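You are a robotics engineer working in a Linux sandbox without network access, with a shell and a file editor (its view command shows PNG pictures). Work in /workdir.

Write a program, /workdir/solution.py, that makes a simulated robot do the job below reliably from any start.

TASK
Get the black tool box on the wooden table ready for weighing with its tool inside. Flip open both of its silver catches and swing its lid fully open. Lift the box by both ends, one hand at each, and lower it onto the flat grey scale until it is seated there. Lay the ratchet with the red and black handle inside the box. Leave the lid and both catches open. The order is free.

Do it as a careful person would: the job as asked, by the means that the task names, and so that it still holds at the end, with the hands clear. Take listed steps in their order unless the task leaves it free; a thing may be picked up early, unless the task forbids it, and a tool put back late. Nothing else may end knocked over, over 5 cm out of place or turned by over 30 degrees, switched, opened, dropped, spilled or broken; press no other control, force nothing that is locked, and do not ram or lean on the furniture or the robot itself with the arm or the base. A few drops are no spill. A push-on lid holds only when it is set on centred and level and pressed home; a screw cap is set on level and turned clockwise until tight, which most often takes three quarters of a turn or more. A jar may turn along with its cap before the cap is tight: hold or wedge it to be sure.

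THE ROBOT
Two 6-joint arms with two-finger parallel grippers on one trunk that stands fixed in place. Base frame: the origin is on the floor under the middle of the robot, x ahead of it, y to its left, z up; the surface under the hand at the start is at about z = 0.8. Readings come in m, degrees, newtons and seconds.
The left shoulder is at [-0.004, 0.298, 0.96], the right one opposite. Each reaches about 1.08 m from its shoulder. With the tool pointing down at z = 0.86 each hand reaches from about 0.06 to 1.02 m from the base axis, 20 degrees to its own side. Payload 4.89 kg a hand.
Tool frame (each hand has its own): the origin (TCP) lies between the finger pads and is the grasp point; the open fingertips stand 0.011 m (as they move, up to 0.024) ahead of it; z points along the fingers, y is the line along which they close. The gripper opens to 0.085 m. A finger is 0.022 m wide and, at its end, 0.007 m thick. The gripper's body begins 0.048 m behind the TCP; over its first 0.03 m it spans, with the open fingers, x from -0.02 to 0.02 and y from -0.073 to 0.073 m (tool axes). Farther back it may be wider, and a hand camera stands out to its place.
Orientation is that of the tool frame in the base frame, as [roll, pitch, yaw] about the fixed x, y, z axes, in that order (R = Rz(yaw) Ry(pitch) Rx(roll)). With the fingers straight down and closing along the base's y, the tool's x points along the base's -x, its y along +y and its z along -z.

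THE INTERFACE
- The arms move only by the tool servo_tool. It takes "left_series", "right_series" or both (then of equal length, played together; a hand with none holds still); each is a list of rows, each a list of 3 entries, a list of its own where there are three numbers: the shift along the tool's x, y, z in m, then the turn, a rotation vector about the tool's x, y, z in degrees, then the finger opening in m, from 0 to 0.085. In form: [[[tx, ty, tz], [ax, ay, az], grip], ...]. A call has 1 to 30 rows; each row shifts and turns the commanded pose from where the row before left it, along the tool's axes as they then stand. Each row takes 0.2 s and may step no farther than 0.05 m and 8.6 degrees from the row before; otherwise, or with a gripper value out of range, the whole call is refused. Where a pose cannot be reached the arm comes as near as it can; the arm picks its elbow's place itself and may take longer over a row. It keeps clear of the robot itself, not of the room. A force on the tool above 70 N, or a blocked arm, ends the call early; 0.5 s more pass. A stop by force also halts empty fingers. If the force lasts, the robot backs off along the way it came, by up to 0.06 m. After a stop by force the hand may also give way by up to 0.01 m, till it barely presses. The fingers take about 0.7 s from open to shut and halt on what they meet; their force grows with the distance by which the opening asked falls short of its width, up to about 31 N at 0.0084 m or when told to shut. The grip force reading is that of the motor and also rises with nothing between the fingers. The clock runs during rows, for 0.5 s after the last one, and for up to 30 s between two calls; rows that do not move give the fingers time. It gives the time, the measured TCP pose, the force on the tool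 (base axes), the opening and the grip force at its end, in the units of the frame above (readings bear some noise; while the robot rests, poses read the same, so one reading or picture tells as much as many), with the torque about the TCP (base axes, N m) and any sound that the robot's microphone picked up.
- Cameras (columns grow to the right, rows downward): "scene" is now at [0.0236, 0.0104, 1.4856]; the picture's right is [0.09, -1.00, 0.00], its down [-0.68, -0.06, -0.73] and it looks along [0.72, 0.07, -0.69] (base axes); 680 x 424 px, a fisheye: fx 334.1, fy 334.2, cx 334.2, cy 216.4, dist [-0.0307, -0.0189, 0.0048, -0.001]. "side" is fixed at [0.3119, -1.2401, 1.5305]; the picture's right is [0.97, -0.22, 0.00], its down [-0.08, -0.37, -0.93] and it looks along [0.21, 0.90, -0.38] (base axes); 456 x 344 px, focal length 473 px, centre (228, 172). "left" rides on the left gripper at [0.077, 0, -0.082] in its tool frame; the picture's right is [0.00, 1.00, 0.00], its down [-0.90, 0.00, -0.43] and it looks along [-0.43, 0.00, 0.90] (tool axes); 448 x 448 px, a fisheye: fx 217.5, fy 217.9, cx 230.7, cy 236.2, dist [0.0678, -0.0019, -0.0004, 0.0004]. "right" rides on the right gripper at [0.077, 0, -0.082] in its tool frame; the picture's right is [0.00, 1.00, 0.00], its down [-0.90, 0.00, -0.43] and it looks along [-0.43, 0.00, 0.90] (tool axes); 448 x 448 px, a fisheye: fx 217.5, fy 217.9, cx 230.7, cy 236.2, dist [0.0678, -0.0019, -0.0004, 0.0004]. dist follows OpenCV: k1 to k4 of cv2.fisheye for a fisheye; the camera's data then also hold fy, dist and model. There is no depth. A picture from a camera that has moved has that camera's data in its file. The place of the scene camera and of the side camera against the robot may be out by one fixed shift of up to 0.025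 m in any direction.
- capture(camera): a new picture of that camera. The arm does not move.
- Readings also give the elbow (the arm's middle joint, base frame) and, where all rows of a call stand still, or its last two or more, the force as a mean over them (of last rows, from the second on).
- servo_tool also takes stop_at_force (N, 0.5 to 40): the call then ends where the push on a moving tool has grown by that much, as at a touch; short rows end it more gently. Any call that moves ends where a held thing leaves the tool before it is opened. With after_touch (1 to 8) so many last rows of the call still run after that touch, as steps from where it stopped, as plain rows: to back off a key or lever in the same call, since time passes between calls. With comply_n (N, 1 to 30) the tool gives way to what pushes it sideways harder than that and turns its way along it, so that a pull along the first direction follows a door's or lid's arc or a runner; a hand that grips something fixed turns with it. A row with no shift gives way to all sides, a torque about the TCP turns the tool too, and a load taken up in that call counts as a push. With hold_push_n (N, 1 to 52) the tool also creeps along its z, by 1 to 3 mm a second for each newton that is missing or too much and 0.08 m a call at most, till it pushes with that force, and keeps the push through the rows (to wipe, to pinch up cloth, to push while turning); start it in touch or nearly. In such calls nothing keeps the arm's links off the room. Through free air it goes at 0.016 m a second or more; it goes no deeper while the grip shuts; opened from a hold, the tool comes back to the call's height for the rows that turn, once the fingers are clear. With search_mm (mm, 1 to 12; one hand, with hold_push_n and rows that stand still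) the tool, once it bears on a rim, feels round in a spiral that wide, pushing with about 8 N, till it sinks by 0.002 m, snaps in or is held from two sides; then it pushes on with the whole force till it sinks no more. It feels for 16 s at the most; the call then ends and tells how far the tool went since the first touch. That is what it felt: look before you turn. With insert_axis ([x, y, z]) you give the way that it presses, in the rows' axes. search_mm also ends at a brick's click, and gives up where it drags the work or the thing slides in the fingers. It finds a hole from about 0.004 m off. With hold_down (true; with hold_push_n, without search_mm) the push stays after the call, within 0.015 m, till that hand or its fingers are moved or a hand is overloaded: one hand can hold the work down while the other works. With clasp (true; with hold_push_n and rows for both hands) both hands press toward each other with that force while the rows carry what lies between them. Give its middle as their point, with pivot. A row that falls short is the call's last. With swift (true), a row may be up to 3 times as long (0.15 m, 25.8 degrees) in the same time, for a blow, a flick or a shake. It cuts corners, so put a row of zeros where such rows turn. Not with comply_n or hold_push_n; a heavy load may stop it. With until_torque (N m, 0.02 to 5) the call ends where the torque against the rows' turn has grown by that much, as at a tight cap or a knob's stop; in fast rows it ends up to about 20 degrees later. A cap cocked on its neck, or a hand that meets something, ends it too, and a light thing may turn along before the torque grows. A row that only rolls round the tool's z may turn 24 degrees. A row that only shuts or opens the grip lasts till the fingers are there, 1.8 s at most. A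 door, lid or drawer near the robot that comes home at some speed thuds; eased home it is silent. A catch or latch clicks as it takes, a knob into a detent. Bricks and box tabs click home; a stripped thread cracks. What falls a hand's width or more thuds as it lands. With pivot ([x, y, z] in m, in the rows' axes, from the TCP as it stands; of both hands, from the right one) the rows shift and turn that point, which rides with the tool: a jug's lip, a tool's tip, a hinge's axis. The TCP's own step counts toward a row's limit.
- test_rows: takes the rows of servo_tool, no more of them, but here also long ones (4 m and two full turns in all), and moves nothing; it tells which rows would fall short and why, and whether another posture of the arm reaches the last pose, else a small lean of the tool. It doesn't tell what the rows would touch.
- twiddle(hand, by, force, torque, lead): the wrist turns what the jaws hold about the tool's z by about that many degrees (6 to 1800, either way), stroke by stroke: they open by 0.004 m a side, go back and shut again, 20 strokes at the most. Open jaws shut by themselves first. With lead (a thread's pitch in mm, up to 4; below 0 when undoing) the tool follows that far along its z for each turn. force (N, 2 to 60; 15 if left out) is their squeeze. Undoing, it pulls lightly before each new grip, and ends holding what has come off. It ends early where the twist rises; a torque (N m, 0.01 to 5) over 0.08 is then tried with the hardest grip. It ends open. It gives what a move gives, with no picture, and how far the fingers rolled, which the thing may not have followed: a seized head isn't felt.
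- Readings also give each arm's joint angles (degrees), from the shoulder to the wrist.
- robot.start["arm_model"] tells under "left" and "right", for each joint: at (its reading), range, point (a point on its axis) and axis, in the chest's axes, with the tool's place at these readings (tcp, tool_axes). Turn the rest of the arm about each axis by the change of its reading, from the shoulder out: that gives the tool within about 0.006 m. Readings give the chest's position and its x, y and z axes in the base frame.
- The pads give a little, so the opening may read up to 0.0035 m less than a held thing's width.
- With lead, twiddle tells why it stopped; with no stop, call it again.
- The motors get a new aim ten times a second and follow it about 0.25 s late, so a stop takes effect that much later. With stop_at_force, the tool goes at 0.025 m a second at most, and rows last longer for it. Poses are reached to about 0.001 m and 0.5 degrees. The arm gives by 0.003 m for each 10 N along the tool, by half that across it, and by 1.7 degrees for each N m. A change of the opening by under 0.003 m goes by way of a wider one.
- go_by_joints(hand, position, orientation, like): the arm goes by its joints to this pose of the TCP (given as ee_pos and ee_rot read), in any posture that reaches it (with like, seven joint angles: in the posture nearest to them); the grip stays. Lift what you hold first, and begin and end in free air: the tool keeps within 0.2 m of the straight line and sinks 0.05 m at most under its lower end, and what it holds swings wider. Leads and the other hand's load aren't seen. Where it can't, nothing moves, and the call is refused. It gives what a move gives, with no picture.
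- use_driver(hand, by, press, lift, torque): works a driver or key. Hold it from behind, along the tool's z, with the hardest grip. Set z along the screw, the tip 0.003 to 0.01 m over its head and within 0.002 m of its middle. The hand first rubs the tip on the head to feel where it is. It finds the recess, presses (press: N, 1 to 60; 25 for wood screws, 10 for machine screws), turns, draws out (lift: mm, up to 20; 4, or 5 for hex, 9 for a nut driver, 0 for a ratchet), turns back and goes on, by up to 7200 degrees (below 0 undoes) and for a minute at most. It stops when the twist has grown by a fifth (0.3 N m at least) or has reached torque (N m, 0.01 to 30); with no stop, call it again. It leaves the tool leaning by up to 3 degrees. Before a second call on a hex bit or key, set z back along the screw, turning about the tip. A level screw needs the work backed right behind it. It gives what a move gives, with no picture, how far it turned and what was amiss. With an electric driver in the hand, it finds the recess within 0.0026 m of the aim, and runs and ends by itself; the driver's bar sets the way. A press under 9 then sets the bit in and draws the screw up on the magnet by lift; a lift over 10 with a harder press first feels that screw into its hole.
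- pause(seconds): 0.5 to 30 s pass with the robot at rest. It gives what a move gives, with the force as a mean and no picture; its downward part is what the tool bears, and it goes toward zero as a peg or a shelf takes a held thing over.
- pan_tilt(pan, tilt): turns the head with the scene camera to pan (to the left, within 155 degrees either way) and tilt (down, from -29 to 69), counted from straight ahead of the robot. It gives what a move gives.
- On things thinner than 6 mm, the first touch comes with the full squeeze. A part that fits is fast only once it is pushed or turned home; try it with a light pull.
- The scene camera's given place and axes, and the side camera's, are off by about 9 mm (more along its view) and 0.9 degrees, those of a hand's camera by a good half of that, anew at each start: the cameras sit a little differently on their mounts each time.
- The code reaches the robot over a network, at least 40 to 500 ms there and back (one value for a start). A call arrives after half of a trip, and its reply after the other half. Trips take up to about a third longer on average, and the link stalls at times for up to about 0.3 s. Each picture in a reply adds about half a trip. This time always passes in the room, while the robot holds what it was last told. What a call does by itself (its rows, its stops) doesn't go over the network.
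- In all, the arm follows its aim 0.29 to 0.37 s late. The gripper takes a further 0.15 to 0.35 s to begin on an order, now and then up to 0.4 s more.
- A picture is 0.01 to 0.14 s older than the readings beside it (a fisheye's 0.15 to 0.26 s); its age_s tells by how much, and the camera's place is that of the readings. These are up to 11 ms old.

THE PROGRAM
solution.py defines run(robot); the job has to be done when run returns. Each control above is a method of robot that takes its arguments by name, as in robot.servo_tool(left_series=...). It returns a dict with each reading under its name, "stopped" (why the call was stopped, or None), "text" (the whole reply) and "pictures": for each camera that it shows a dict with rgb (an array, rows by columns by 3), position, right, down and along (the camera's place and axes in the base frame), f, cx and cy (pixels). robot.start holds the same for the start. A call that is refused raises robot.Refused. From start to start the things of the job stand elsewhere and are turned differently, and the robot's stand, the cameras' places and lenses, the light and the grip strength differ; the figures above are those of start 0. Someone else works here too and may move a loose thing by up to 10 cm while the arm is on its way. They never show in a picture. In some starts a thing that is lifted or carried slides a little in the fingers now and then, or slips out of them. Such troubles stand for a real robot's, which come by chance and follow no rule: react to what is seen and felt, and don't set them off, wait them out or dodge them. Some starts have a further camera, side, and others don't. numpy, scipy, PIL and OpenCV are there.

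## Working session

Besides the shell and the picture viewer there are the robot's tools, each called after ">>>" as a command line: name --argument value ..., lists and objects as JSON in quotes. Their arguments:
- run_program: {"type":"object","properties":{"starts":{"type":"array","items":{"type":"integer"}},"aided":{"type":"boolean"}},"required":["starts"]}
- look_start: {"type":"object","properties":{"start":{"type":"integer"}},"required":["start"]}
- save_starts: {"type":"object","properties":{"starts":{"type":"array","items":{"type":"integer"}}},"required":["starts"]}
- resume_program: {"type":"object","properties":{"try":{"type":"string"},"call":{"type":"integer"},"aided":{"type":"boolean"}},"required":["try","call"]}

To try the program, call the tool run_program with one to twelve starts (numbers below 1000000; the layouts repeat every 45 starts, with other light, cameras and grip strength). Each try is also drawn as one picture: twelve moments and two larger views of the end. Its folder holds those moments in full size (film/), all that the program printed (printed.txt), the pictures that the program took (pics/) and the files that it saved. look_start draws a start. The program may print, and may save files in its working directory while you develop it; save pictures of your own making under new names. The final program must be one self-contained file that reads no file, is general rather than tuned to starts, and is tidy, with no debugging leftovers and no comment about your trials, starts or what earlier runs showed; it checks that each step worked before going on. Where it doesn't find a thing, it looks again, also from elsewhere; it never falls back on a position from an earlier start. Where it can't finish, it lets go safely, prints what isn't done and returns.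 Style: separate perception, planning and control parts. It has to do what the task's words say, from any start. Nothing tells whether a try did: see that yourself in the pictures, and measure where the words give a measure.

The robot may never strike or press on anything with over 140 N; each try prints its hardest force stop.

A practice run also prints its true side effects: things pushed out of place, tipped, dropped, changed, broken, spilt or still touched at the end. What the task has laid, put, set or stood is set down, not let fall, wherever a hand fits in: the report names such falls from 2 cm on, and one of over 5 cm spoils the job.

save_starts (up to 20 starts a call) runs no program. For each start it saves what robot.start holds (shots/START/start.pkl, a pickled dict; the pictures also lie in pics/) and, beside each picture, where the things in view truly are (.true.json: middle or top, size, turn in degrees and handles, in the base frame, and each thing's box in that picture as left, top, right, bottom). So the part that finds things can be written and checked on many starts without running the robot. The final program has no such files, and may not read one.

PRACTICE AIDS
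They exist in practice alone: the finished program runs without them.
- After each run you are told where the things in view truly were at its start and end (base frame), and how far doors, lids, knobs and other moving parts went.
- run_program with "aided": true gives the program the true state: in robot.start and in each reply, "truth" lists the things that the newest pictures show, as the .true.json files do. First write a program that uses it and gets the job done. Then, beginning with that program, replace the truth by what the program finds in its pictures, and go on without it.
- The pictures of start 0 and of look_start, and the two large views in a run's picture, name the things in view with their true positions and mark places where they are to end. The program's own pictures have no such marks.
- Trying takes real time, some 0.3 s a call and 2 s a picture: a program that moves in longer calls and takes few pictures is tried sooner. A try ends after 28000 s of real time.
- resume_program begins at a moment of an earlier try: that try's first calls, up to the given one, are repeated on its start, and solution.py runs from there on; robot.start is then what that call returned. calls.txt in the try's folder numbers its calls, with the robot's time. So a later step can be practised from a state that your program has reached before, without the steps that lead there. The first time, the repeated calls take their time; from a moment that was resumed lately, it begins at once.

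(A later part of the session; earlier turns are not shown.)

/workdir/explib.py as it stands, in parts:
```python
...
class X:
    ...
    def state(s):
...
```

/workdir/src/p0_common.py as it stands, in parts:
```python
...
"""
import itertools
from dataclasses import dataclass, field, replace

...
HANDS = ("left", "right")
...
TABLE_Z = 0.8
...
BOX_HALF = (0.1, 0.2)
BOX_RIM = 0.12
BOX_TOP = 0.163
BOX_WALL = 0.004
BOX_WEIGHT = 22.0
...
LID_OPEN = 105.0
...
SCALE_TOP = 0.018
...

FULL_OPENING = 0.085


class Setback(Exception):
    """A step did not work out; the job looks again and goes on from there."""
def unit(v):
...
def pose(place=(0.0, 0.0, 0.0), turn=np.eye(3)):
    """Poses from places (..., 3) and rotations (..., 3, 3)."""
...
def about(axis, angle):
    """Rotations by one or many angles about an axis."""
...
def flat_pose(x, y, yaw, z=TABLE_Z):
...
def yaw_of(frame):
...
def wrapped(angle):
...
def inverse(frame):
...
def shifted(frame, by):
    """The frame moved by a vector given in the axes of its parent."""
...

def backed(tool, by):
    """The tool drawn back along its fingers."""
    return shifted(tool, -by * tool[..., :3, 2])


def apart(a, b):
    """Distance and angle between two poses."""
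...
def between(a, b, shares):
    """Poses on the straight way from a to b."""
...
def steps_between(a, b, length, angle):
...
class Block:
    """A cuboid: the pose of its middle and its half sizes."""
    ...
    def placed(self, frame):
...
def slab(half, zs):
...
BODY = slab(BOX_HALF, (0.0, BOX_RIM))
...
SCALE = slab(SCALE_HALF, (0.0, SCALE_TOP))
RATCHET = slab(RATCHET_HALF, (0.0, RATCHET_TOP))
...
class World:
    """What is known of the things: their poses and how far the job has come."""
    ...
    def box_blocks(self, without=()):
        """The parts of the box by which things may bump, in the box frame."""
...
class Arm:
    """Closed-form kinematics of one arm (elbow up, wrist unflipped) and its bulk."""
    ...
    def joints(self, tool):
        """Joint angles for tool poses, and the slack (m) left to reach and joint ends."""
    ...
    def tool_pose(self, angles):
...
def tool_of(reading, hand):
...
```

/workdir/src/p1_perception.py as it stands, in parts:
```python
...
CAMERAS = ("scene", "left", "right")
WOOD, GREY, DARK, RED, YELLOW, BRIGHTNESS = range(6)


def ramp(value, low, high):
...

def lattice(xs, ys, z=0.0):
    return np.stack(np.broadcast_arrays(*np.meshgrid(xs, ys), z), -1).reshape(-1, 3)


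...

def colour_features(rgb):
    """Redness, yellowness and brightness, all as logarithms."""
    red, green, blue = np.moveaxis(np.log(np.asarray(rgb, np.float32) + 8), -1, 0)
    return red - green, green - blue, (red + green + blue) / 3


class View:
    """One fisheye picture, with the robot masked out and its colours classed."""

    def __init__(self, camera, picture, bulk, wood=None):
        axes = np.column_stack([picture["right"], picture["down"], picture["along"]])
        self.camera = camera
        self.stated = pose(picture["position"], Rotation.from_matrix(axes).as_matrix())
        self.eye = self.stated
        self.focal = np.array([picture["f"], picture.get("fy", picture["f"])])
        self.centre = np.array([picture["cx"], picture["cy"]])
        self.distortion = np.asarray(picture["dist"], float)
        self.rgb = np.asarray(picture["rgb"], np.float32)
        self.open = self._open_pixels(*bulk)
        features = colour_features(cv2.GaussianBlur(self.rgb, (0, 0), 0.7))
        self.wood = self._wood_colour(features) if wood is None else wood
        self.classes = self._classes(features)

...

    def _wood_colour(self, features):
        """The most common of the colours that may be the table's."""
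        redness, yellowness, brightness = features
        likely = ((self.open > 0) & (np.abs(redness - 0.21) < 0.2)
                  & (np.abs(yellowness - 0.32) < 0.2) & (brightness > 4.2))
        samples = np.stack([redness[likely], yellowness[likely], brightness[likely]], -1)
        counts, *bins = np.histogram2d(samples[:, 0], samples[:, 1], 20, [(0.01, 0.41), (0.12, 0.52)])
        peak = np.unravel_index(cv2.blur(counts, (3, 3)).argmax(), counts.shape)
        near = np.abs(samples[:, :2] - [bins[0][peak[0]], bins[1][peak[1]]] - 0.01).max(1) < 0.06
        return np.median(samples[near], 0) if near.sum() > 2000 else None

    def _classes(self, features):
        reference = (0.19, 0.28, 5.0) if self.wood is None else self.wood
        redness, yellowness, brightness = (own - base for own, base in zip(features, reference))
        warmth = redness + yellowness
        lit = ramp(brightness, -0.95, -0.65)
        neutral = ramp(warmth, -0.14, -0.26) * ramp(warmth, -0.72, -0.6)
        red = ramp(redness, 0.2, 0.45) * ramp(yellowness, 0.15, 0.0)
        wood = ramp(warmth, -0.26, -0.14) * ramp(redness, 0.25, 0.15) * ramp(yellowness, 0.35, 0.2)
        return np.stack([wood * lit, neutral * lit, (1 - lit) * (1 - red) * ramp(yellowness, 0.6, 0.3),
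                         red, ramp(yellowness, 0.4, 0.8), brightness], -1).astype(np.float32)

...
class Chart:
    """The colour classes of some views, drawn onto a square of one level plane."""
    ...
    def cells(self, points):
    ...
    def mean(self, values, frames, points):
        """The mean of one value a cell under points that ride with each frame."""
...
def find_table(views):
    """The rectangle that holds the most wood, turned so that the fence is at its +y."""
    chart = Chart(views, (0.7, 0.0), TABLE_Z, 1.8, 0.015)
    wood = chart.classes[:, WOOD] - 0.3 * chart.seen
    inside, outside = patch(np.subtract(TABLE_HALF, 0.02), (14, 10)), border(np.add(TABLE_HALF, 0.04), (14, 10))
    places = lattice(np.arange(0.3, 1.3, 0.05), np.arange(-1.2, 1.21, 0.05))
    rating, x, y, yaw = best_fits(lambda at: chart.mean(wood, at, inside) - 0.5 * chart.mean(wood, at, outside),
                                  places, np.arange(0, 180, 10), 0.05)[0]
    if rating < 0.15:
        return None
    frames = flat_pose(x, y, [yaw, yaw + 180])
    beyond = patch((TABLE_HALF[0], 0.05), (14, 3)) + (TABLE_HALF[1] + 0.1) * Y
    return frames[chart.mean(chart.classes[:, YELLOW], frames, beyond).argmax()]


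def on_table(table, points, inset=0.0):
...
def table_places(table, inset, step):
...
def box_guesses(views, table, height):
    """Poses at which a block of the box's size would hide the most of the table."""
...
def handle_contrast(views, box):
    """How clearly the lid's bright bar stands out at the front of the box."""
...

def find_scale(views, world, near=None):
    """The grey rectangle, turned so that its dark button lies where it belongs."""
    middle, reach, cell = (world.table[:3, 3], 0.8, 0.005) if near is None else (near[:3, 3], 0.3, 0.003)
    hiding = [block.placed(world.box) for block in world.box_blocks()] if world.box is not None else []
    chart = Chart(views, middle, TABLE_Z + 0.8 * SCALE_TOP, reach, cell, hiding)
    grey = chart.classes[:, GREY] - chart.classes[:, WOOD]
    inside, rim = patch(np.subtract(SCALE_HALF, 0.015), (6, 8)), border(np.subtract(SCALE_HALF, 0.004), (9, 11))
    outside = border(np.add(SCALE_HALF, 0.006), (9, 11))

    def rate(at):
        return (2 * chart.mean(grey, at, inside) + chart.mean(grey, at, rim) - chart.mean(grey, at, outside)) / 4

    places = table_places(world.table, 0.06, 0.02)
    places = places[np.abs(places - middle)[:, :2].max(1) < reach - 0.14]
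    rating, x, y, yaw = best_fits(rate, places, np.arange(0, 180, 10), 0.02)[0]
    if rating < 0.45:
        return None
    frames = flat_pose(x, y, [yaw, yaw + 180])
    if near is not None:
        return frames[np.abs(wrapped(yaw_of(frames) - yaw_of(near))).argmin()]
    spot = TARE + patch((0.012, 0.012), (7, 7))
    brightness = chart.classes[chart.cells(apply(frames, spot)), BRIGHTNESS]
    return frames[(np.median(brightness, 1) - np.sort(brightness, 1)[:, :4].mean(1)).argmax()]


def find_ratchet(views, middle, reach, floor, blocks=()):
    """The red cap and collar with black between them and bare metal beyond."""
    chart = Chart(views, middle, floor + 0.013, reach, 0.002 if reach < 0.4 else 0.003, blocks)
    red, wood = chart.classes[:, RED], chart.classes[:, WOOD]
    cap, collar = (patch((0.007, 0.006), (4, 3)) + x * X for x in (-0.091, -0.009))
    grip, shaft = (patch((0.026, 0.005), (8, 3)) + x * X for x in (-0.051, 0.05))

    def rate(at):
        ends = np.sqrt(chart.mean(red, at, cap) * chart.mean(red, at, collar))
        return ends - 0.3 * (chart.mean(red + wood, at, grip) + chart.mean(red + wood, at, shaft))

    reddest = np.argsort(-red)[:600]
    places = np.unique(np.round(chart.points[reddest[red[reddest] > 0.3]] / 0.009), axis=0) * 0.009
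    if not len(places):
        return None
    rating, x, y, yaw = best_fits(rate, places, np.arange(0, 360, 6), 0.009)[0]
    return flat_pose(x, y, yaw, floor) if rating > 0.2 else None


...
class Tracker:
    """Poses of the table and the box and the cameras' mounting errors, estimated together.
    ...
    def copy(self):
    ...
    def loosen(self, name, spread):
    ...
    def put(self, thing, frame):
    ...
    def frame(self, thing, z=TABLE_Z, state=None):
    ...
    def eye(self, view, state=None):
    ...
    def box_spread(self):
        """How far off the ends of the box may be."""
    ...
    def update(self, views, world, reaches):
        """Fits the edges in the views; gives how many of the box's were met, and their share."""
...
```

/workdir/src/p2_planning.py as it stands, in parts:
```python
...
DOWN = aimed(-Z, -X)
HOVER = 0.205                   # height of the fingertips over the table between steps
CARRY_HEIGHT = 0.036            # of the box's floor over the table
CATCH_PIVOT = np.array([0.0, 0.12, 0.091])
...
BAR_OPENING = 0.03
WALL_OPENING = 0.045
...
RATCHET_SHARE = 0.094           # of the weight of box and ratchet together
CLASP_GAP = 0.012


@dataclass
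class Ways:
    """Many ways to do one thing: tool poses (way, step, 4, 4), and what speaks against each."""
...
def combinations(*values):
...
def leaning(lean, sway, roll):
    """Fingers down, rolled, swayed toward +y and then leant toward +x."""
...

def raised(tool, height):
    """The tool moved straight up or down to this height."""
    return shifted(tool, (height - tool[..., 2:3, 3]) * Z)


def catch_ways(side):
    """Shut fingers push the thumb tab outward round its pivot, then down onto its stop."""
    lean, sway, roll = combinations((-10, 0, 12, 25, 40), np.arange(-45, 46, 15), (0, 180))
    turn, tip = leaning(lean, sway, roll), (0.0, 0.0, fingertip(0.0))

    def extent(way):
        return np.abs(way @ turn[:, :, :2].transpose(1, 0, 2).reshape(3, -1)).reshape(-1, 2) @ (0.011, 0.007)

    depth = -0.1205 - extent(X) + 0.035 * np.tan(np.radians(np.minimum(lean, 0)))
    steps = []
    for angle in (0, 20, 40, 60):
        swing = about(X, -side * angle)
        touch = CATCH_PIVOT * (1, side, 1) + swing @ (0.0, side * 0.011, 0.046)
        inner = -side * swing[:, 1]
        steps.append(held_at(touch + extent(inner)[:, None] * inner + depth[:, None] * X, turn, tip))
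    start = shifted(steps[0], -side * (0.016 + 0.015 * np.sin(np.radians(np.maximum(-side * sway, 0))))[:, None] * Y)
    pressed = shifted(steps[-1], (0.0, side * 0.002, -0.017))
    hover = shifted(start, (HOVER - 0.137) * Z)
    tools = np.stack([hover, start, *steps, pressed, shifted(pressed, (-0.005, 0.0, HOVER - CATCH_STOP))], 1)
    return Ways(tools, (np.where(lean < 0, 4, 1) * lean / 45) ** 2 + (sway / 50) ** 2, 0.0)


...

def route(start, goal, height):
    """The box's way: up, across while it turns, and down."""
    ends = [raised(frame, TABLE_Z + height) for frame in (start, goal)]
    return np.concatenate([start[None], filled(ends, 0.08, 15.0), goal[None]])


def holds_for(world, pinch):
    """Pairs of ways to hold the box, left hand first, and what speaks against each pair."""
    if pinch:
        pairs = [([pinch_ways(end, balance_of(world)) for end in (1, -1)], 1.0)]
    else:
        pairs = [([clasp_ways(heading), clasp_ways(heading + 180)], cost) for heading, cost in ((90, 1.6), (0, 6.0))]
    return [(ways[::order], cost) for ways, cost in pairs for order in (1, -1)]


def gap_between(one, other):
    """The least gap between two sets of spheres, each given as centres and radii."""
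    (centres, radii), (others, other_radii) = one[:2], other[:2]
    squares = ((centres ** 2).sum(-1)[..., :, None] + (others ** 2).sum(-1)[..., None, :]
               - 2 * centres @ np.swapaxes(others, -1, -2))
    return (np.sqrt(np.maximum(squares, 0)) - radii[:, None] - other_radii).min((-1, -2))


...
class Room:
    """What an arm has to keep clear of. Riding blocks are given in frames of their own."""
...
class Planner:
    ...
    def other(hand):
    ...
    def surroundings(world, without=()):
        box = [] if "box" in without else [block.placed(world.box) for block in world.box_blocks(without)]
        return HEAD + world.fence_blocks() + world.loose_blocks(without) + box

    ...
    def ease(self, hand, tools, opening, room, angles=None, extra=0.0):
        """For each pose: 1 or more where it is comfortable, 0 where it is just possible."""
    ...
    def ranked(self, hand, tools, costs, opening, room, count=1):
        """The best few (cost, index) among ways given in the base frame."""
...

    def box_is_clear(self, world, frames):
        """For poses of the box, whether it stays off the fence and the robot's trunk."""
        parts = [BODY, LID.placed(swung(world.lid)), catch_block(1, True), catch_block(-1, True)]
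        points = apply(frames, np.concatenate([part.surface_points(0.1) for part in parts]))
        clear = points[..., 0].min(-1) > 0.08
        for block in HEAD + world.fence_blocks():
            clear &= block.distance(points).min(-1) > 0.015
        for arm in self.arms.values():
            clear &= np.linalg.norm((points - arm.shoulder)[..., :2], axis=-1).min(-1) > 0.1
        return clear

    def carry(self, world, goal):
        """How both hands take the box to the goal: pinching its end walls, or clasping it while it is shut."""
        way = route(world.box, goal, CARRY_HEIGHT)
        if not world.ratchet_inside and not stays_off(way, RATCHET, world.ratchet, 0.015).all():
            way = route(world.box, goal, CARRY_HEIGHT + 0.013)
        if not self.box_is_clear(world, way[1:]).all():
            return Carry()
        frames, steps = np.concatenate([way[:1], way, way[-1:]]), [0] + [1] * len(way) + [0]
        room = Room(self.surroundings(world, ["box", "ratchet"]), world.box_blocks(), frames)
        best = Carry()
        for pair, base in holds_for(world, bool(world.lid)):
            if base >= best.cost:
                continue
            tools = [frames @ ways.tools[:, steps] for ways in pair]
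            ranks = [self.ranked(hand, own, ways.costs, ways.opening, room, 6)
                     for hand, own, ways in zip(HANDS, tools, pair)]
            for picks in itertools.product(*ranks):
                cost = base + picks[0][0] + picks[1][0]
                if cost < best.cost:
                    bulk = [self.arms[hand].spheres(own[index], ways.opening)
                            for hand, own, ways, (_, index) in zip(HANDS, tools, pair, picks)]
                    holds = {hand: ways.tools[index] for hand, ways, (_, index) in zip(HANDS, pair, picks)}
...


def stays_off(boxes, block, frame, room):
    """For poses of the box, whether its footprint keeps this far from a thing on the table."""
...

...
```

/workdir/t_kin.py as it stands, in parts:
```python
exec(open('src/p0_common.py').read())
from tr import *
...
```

```bash
cd /workdir; python3 - <<'E'
s=open('src/p1_perception.py').read()
s=s.replace("def __init__(self, camera, picture, bulk, wood=None):","def __init__(self, camera, picture, bulk, usual_wood=USUAL_WOOD):")
s=s.replace("        self.wood = self._wood_colour(features) if wood is None else wood\n","        self.wood = self._wood_colour(features, usual_wood)\n")
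s=s.replace("def _wood_colour(self, features):","def _wood_colour(self, features, usual):")
s=s.replace("if near.sum() > 2000 else None","if near.sum() > 4000 else usual")
s=s.replace("""        reference = (0.19, 0.28, 5.0) if self.wood is None else self.wood
""","").replace("zip(features, reference))","zip(features, self.wood))")
s=s.replace("WOOD, GREY, DARK, RED, YELLOW, BRIGHTNESS = range(6)\n","WOOD, GREY, DARK, RED, YELLOW, BRIGHTNESS = range(6)\nUSUAL_WOOD = (0.2, 0.3, 5.0)\n")
s=s.replace("def find_ratchet(views, middle, reach, floor, blocks=()):","def find_ratchet(views, table, middle, reach, floor, blocks=()):")
s=s.replace("""    red, wood = chart.classes[:, RED], chart.classes[:, WOOD]
""","""    red, wood = chart.classes[:, RED] * on_table(table, chart.points, -0.03), chart.classes[:, WOOD]
""")
s+='''

class Eyes:
    """Takes pictures and keeps the world's poses up to date with them."""

    def __init__(self, robot, world):
        self.robot, self.world = robot, world
        self.tracker = Tracker()
        self.woods = dict.fromkeys(CAMERAS, USUAL_WOOD)

    def views(self, cameras, bulk, pictures=None):
        out = []
        for camera in cameras:
            picture = (pictures or self.robot.capture(camera=camera)["pictures"])[camera]
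            view = View(camera, picture, bulk, self.woods[camera])
            view.eye, self.woods[camera] = self.tracker.eye(view), view.wood
            out.append(view)
        return out

    def head_turned(self):
        self.tracker.loosen("scene", [0.005] * 3 + [0.1] * 3)

    def box_touched(self):
        self.tracker.loosen("box", (0.002, 0.002, 0.5))

    def box_carried(self, goal):
        self.tracker.put("box", goal)
        self._adopt(self.tracker, goal[2, 3])

    def _adopt(self, tracker, z=None, views=()):
        world, self.tracker = self.world, tracker
        world.table = tracker.frame("table")
        if z is not None:
            box = tracker.frame("box", z)
            if world.ratchet_inside:
                world.ratchet = box @ inverse(world.box) @ world.ratchet
            world.box = box
        for view in views:
            view.eye = tracker.eye(view)

    def search_table(self, views):
        table = find_table(views)
        if table is None:
            return False
        self.tracker.put("table", table)
        self.tracker.update(views, World(), (0.07, 0.04, 0.02, 0.01))
        self._adopt(self.tracker)
        return True

    def search_box(self, views):
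        """Finds the box anywhere on the table, and whether its lid is open."""
        world, best = self.world, (50, None, None)
        lids = (0.0, LID_OPEN) if len(world.open_catches) == 2 else (0.0,)
        guesses = box_guesses(views, world.table, BOX_RIM if world.lid else BOX_TOP)
        if world.box is not None:
            guesses = [facing_like(guess, world.box) for guess in guesses] + [world.box]
        for guess, lid in itertools.product(guesses, lids):
            seated = world.scale is not None and not stays_off(guess, SCALE, world.scale, 0.0)
            trial = replace(world, box=raised(guess, TABLE_Z + seated * SCALE_TOP), lid=lid)
            tracker = self.tracker.copy()
            tracker.put("box", guess)
            met, share = tracker.update(views, trial, (0.04, 0.025, 0.012, 0.006))
            if share > 0.4 and met > best[0]:
                best = met, tracker, trial
        if best[1] is None:
            return False
        world.lid = best[2].lid
        self._adopt(best[1], best[2].box[2, 3], views)
        return True

    def follow_box(self, views):
        """Refines the box's pose; tells whether the box is about where it was."""
        free = self.tracker.copy()
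        free.loosen("box", (0.01, 0.01, 2.0))
        met, share = free.update(views, self.world, (0.025, 0.012, 0.006))
        if met < 15 or share < 0.4:
            return False
        distance, turn = apart(free.frame("box"), self.tracker.frame("box"))
        if distance + 0.002 * turn < 0.003 + 2 * self.tracker.box_spread():
            free = self.tracker.copy()
            free.update(views, self.world, (0.02, 0.01, 0.006, 0.004))
        self._adopt(free, self.world.box[2, 3], views)
        return True

    def tell_front(self, views):
        """Turns the box's frame so that the handle is at its front; tells whether that is clear."""
        turned = self.world.box @ pose(turn=about(Z, 180))
        lead = handle_contrast(views, self.world.box) - handle_contrast(views, turned)
        if lead < 0:
            self.tracker.state[Tracker.SLOTS["box"]][2] += 180
            self._adopt(self.tracker, self.world.box[2, 3])
        return abs(lead) > 0.3

    def _hiding(self):
        return [block.placed(self.world.box) for block in self.world.box_blocks()]

    def search_scale(self, views):
        scale = find_scale(views, self.world.table, self._hiding(), self.world.scale)
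        if scale is not None:
            self.world.scale = scale
        return scale is not None

    def search_ratchet(self, views, near=None):
        """Finds the ratchet on the table or in the open box."""
        world = self.world
        middle, reach = (world.table[:3, 3], 0.8) if near is None else (near[:3, 3], 0.24)
        found = find_ratchet(views, world.table, middle, reach, TABLE_Z, self._hiding())
        inside = found is None and world.lid > 0
        if inside:
            found = find_ratchet(views, world.table, world.box[:3, 3], 0.24, world.box[2, 3] + BOX_WALL, self._hiding())
        if found is not None:
            world.ratchet = found
            world.ratchet_inside = inside and BODY.placed(world.box).distance(found[:3, 3]) < 0
        return found is not None

    def chart_bare_wood(self, views):
        chart = Chart(views, self.world.table[:3, 3], TABLE_Z, 0.85, 0.01, self._hiding())
        beneath = slab(np.add(BOX_HALF, 0.035), (-1, 1)).placed(self.world.box).distance(chart.points) < 0
        bare = ((chart.classes[:, WOOD] > 0.4) | beneath) & on_table(self.world.table, chart.points)
        self.world.bare = lambda points: bare[chart.cells(points)]
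'''
s=s.replace('''def find_scale(views, world, near=None):''','''def facing_like(frame, other):
    """The frame, or the frame turned half round, whichever heads more like the other."""
    return frame if frame[:3, 0] @ other[:3, 0] > 0 else frame @ pose(turn=about(Z, 180))


def find_scale(views, table, hiding, near=None):''')
s=s.replace('''(world.table[:3, 3], 0.8, 0.005) if near is None else (near[:3, 3], 0.3, 0.003)
    hiding = [block.placed(world.box) for block in world.box_blocks()] if world.box is not None else []
''','''(table[:3, 3], 0.85, 0.005) if near is None else (near[:3, 3], 0.3, 0.003)
''').replace("places = table_places(world.table, 0.06, 0.02)","places = table_places(table, 0.06, 0.02)")
s=s.replace('''    frames = flat_pose(x, y, [yaw, yaw + 180])
    if near is not None:
        return frames[np.abs(wrapped(yaw_of(frames) - yaw_of(near))).argmin()]
''','''    if near is not None:
        return facing_like(flat_pose(x, y, yaw), near)
    frames = flat_pose(x, y, [yaw, yaw + 180])
''')
# move shared helpers to the first part
a=s.index('def lattice'); b=s.index('def colour_features'); helpers=s[a:b]; s=s[:a]+s[b:]
open('src/p1_perception.py','w').write(s)

p=open('src/p2_planning.py').read()
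a=p.index('def raised'); b=p.index('def catch_ways'); raised=p[a:b]; p=p[:a]+p[b:]
a=p.index('def stays_off'); b=p.index('@dataclass\nclass Step'); stays=p[a:b]; p=p[:a]+p[b:]
p=p.replace("CARRY_HEIGHT = 0.036 ","CARRY_HEIGHT = 0.047 ")
p=p.replace("def route(start, goal, height):","def route(start, goal):").replace("TABLE_Z + height) for frame","TABLE_Z + CARRY_HEIGHT) for frame")
p=p.replace('''        way = route(world.box, goal, CARRY_HEIGHT)
        if not world.ratchet_inside and not stays_off(way, RATCHET, world.ratchet, 0.015).all():
            way = route(world.box, goal, CARRY_HEIGHT + 0.013)
''','''        way = route(world.box, goal)
''')
p=p.replace("def carry(self, world, goal):","def carry(self, world, goal, pairs=None):").replace("        for pair, base in holds_for(world, bool(world.lid)):\n            if base >= best.cost:","        for pair, base in pairs or holds_for(world):\n            if base >= best.cost:")
p=p.replace("holds_for(world, bool(world.lid))","holds_for(world)").replace("def holds_for(world, pinch):","def holds_for(world):").replace("    if pinch:\n","    if world.lid:\n")
p=p.replace('''    def box_is_clear(self''','''    def lookout(self, world, hand, target, earlier=()):
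        """A pose from which the hand's camera looks down on the target, turned unlike earlier ones."""
        heading, tilt, roll, distance = combinations(np.arange(0, 360, 30), (5, 20, 35, 50), np.arange(0, 360, 30), (0.34, 0.42))
        turn = about(Z, heading) @ leaning(tilt, 0 * tilt, roll - heading)
        tools = pose(target - (turn @ CAMERA_PLACE) - distance[:, None] * (turn @ CAMERA_AIM), turn)
        costs = (tilt / 35) ** 2 + distance + (self.arms[hand].joints(tools)[0][:, 5] / 250) ** 2
        for tool in earlier:
            costs += 1.5 * (1 + turn[:, :, 0] @ tool[:3, 0])
        costs[tools[:, 2, 3] < TABLE_Z + HOVER + 0.04] = np.inf
        blocks = [Block(block.frame, block.half + 0.015) for block in self.surroundings(world)]
        found = self.ranked(hand, tools[:, None], costs, FULL_OPENING, Room(blocks, other_arm=self.parked[self.other(hand)]))
        return tools[found[0][1]] if found else None

    def travel(self, hand, start, goal, opening, room):
        """Tool poses through free air, joint by joint and by way of up to two more poses."""
        arm = self.arms[hand]
        lifted = [shifted(end, rise * Z + pull * unit((arm.shoulder - end[:3, 3]) * (1, 1, 0)))
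                  for end in (start, goal) for rise, pull in ((0.07, 0), (0.16, 0), (0.07, 0.1), (0.16, 0.2))]
        high = pose(lattice((0.3, 0.45, 0.6), arm.side * np.array((-0.05, 0.12, 0.29)), 1.28), DOWN)
        nodes, slack = arm.joints(np.concatenate([[start, goal], lifted, high]))
        nodes[-len(high):, 5] = nodes[:2, 5].mean()
        nodes = np.concatenate([nodes[:2], nodes[2:][slack[2:] > 0]])
        centres, radii, wanted = arm.spheres(np.stack([start, goal]), opening)
        lowest = (centres[..., 2] - radii - 3 * wanted)[:, len(Arm.LINK_RADII):].min()
        room = replace(room, floor=min(room.floor, lowest - 0.02))
        least = min(0.0, self.ease(hand, np.stack([start, goal]), opening, room).min() - 0.2)

        def leg(first, second):
            count = int(np.abs(nodes[second] - nodes[first]).max() / 2.5) + 2
            return np.linspace(nodes[first], nodes[second], count)

        @functools.cache
        def is_free(first, second, width):
            tools = arm.tool_pose(leg(first, second))
            from_ends = np.linalg.norm(tools[:, None, :3, 3] - [start[:3, 3], goal[:3, 3]], axis=-1).min(1)
            extra = np.clip(0.3 * (from_ends - 0.02), 0, width)
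            return self.ease(hand, tools, opening, room, leg(first, second), extra).min() >= least

        chains = [(0, *vias, 1) for count in range(3) for vias in itertools.permutations(range(2, len(nodes)), count)]
        chains.sort(key=lambda chain: np.linalg.norm(np.diff(nodes[list(chain)], axis=0) * JOINT_WEIGHTS, axis=1).sum())
        for width, chain in itertools.product((0.035, 0.012, 0.0), chains):
            if all(is_free(*pair, width) for pair in itertools.pairwise(chain)):
                return thinned(arm.tool_pose(np.concatenate([leg(*pair) for pair in itertools.pairwise(chain)])))
        return None

    def box_is_clear(self''')
p=p.replace('''        box = [] if "box" in without else''','''        box = [] if "box" in without or world.box is None else''')
p=p.replace("CLASP_GAP = 0.012\n","CLASP_GAP = 0.012\nCAMERA_PLACE = np.array([0.077, 0.0, -0.082])\nCAMERA_AIM = unit([-0.22, 0.0, 0.97])  # toward the part of the picture that the fingers leave free\nJOINT_WEIGHTS = np.array([2.0, 2.0, 1.5, 1.0, 1.0, 0.7])\n")
p=p.replace('''def gap_between''','''def thinned(tools):
    """Just so many of a dense run of poses that each step fits one row."""
    kept = [tools[0]]
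    for previous, tool in itertools.pairwise(tools):
        if steps_between(kept[-1], tool, ROW_LENGTH, ROW_TURN) > 1:
            kept.append(previous)
    return np.array(kept + [tools[-1]])


def gap_between''')
open('src/p2_planning.py','w').write(p)

c=open('src/p0_common.py').read()
c=c.replace("import itertools\nfrom dataclasses import dataclass, field, replace","import functools\nimport itertools\nfrom dataclasses import dataclass, replace")
c=c.replace("def backed(",raised+"def backed(")
c=c.replace("@dataclass\nclass Block:",helpers+"@dataclass\nclass Block:")
c=c.replace("@dataclass\nclass World:",stays+"@dataclass\nclass World:")
c=c.replace("FULL_OPENING = 0.085\n","FULL_OPENING = 0.085\nROW_LENGTH = 0.045\nROW_TURN = 8.0\n")
open('src/p0_common.py','w').write(c)
E
cat > src/p3_control.py <<'E'


# =============================================================================
# Control
# =============================================================================

class Hands:
    """Moves the arms along given poses and reads what they feel."""

    def __init__(self, robot, arms):
        self.robot, self.arms, self.reading = robot, arms, robot.start
        self.aims = {hand: self.tool(hand) for hand in HANDS}
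        self.openings = {hand: min(self.width(hand), FULL_OPENING) for hand in HANDS}
        self.unloaded = {hand: np.zeros(6) for hand in HANDS}

    def tool(self, hand):
        return tool_of(self.reading, hand)

    def width(self, hand):
        return self.reading[hand + "_width"]

    def wrench(self, hand):
        """Force and torque on the tool, counted from the last taring."""
        force = self.reading.get(hand + "_mean force", self.reading[hand + "_contact_force"])
        return np.concatenate([force, self.reading[hand + "_wrist_torque"]]) - self.unloaded[hand]

    def load(self, hand):
        return -self.wrench(hand)[2]

    def spheres(self, hand):
        return self.arms[hand].spheres(self.tool(hand), min(self.width(hand), FULL_OPENING))

    def bulk(self):
        """Centres and radii of spheres that fill both arms."""
        return [np.concatenate(column) for column in zip(*(self.spheres(hand)[:2] for hand in HANDS))]

    def _row(self, hand, start, end):
        step = inverse(start) @ end
        turn = Rotation.from_matrix(step[:3, :3]).as_rotvec(degrees=True)
        return [step[:3, 3].tolist(), turn.tolist(), float(self.openings[hand])]

    def move(self, paths, step=ROW_LENGTH, turn=ROW_TURN, rest=0, touch=None):
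        """Plays the hands' waypoints together; gives why the move stopped short, if it did.

        With touch (N), the move ends where the tool meets that much force.
        """
        paths = {hand: [self.aims[hand], *path] for hand, path in paths.items()}
        poses = {hand: path[:1] for hand, path in paths.items()}
        for legs in zip(*(itertools.pairwise(path) for path in paths.values())):
            count = max(steps_between(*leg, step, turn) for leg in legs)
            for hand, leg in zip(paths, legs):
                poses[hand].extend(between(*leg, np.arange(1, count + 1) / count))
        poses = {hand: own + own[-1:] * rest for hand, own in poses.items()}
        rows = {hand: [self._row(hand, *leg) for leg in itertools.pairwise(own)] for hand, own in poses.items()}
        options = {} if touch is None else {"stop_at_force": touch}
        for chunk in np.array_split(np.arange(len(rows[next(iter(rows))])), -(-len(rows[next(iter(rows))]) // 30)):
            series = {hand + "_series": own[chunk[0]:chunk[-1] + 1] for hand, own in rows.items()}
            self.reading = self.robot.servo_tool(**series, **options)
            if self.reading["stopped"]:
                self.aims.update({hand: self.tool(hand) for hand in paths})
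                return self.reading["stopped"]
            self.aims.update({hand: own[chunk[-1] + 1] for hand, own in poses.items()})
        return None

    def go(self, paths, **how):
        """A move that is to run to its end."""
        stopped = self.move(paths, **how)
        if stopped:
            raise Setback(f"a move was stopped: {stopped}")

    def rest(self, *hands):
        self.move({hand: [] for hand in hands}, rest=4)

    def grip(self, opening, *hands):
        self.openings.update(dict.fromkeys(hands, opening))
        self.move({hand: [] for hand in hands}, rest=1)

    def tare(self, *hands):
        """For hands at rest in free air: takes their poses and forces as the new zero."""
        for hand in hands:
            self.unloaded[hand] = self.unloaded[hand] + self.wrench(hand)
            self.aims[hand] = self.tool(hand)

    def turn_head(self, target):
        pan = np.degrees(np.arctan2(target[1], target[0]))
        tilt = np.degrees(np.arctan2(1.49 - target[2], np.hypot(*target[:2])))
        self.reading = self.robot.pan_tilt(pan=float(pan), tilt=float(np.clip(tilt, 20, 62)))


class Skills:
    """The contact moves. Each starts and ends hovering, and raises Setback if it fails."""

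    CLASP_FORCE = 32.0

    def __init__(self, hands):
        self.hands = hands

    def _approach(self, paths):
        self.hands.go(paths, step=0.02, rest=3, touch=7)
        self.hands.tare(*paths)

    def flip_catch(self, hand, tools):
        hands = self.hands
        hover, start, *arc, pressed, above = tools
        self._approach({hand: [hover, start]})
        hands.go({hand: [start, *arc]}, step=0.005, touch=7)
        met = hands.move({hand: [pressed, shifted(pressed, -0.014 * Z)]}, step=0.002, touch=3.5)
        short = hands.tool(hand)[2, 3] - pressed[2, 3]
        hands.go({hand: [shifted(hands.aims[hand], above[:3, 3] - pressed[:3, 3])]}, step=0.025)
        if not met or abs(short) > 0.011:
            raise Setback("the catch's stop was not felt")

    def open_lid(self, hand, tools):
        hands = self.hands
        hover, before, hold, *arc, after, above = tools
        self._approach({hand: [hover, before, hold]})
        hands.go({hand: [hold]})
        hands.grip(0.0, hand)
        if not 0.005 < hands.width(hand) < 0.016:
            raise Setback("the lid's bar is not between the fingers")
        hands.go({hand: between(hold, arc[0], [0.6])}, step=0.004, rest=3, touch=14)
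        hands.go({hand: finely(tools[2:-2])[3:]}, step=0.015, turn=4.0, rest=2)
        held = hands.width(hand) > 0.005
        hands.grip(BAR_OPENING, hand)
        hands.go({hand: [after, above]}, step=0.01, rest=2)
        if not held:
            raise Setback("the lid's bar left the fingers")

    def pick(self, hand, hold):
        hands = self.hands
        self._approach({hand: [hold]})
        hands.grip(0.0, hand)
        hands.go({hand: [shifted(hold, 0.015 * Z)]}, step=0.005, rest=4)
        if not self.holds_ratchet(hand):
            raise Setback("the ratchet was not taken up")
        hands.go({hand: [shifted(hold, 0.05 * Z)]}, step=0.012)

    def holds_ratchet(self, hand):
        return 0.004 < self.hands.width(hand) < 0.03 and self.hands.load(hand) > 1.0

    def lay(self, hand, tools):
        hands = self.hands
        hover, down, above = tools
        hands.go({hand: [hover]}, step=0.02)
        for _ in range(3):
            hands.move({hand: [shifted(down, 0.006 * Z), shifted(down, -0.008 * Z)]}, step=0.005, touch=4)
            if hands.tool(hand)[2, 3] < down[2, 3] + 0.008:
                break
        else:
            raise Setback("the ratchet met something above the box's floor")
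        hands.grip(0.032, hand)
        hands.go({hand: [shifted(hands.aims[hand], 0.04 * Z), above]}, step=0.02, rest=3)

    def take_box(self, box, holds, pinch):
        """Takes hold of the box; gives the hands' aims in its frame."""
        hands = self.hands
        self._approach({hand: box @ tools for hand, tools in holds.items()})
        aims = {hand: tools[1] for hand, tools in holds.items()}
        if pinch:
            hands.go({hand: [box @ aim] for hand, aim in aims.items()})
            hands.grip(0.0, *HANDS)
            if not all(0.002 < hands.width(hand) < 0.022 for hand in HANDS):
                raise Setback("an end wall is not between the fingers")
            return aims
        inward = {hand: -outward_of(aim) for hand, aim in aims.items()}
        advances = dict.fromkeys(HANDS, CLASP_GAP + 0.002)
        for _ in range(8):
            aims = {hand: shifted(aim, advances[hand] * inward[hand]) for hand, aim in aims.items()}
            hands.go({hand: [box @ aim] for hand, aim in aims.items()}, step=0.004, rest=4)
            pushes = {hand: -hands.wrench(hand)[:3] @ box[:3, :3] @ inward[hand] for hand in HANDS}
            if min(pushes.values()) > self.CLASP_FORCE - 4:
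                return aims
            advances = {hand: np.clip((self.CLASP_FORCE - push) / 2500, 0, 0.006) for hand, push in pushes.items()}
        raise Setback("the box gives no hold to the clasp")

    def shift_box(self, aims, frames, step=0.012):
        """Moves the held box through the frames; tells whether both hands still bear it."""
        hands = self.hands
        stopped = hands.move({hand: frames @ aim for hand, aim in aims.items()}, step=step, turn=3.0, rest=4)
        loads = [hands.load(hand) for hand in HANDS]
        return not stopped and min(loads) > 0.25 * BOX_WEIGHT and sum(loads) > 0.82 * BOX_WEIGHT

    def lower_box(self):
        """Lowers each hand till its end of the box bears on something."""
        hands = self.hands
        for _ in range(25):
            drops = {hand: np.clip((hands.load(hand) - 0.5) / 3000, 0, 0.004) for hand in HANDS}
            if max(drops.values()) < 0.0005:
                return
            hands.move({hand: [shifted(hands.aims[hand], -drop * Z)] for hand, drop in drops.items()}, rest=3)

    def leave_box(self, aims, holds, pinch):
        hands = self.hands
        if pinch:
            hands.grip(WALL_OPENING, *HANDS)
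        boxes = {hand: hands.aims[hand] @ inverse(aims[hand]) for hand in HANDS}
        hands.move({hand: [boxes[hand] @ holds[hand][1]] for hand in HANDS}, step=0.005)
        hands.go({hand: [boxes[hand] @ holds[hand][0]] for hand in HANDS}, step=0.02, rest=3)


def outward_of(hold):
    """The normal of the face that a hold in the box frame lies at."""
    axis = np.argmax(np.abs(hold[:2, 3]) / BOX_HALF)
    return np.sign(hold[axis, 3]) * np.eye(3)[axis]


def finely(arc, parts=5):
    """Poses between those of the lid's arc that keep the bar on its circle."""
    out = []
    for start, end in itertools.pairwise(arc):
        out.extend(between(start, end, np.arange(1, parts + 1) / parts))
    return np.array(out)
E
```

```text
(no output)
```

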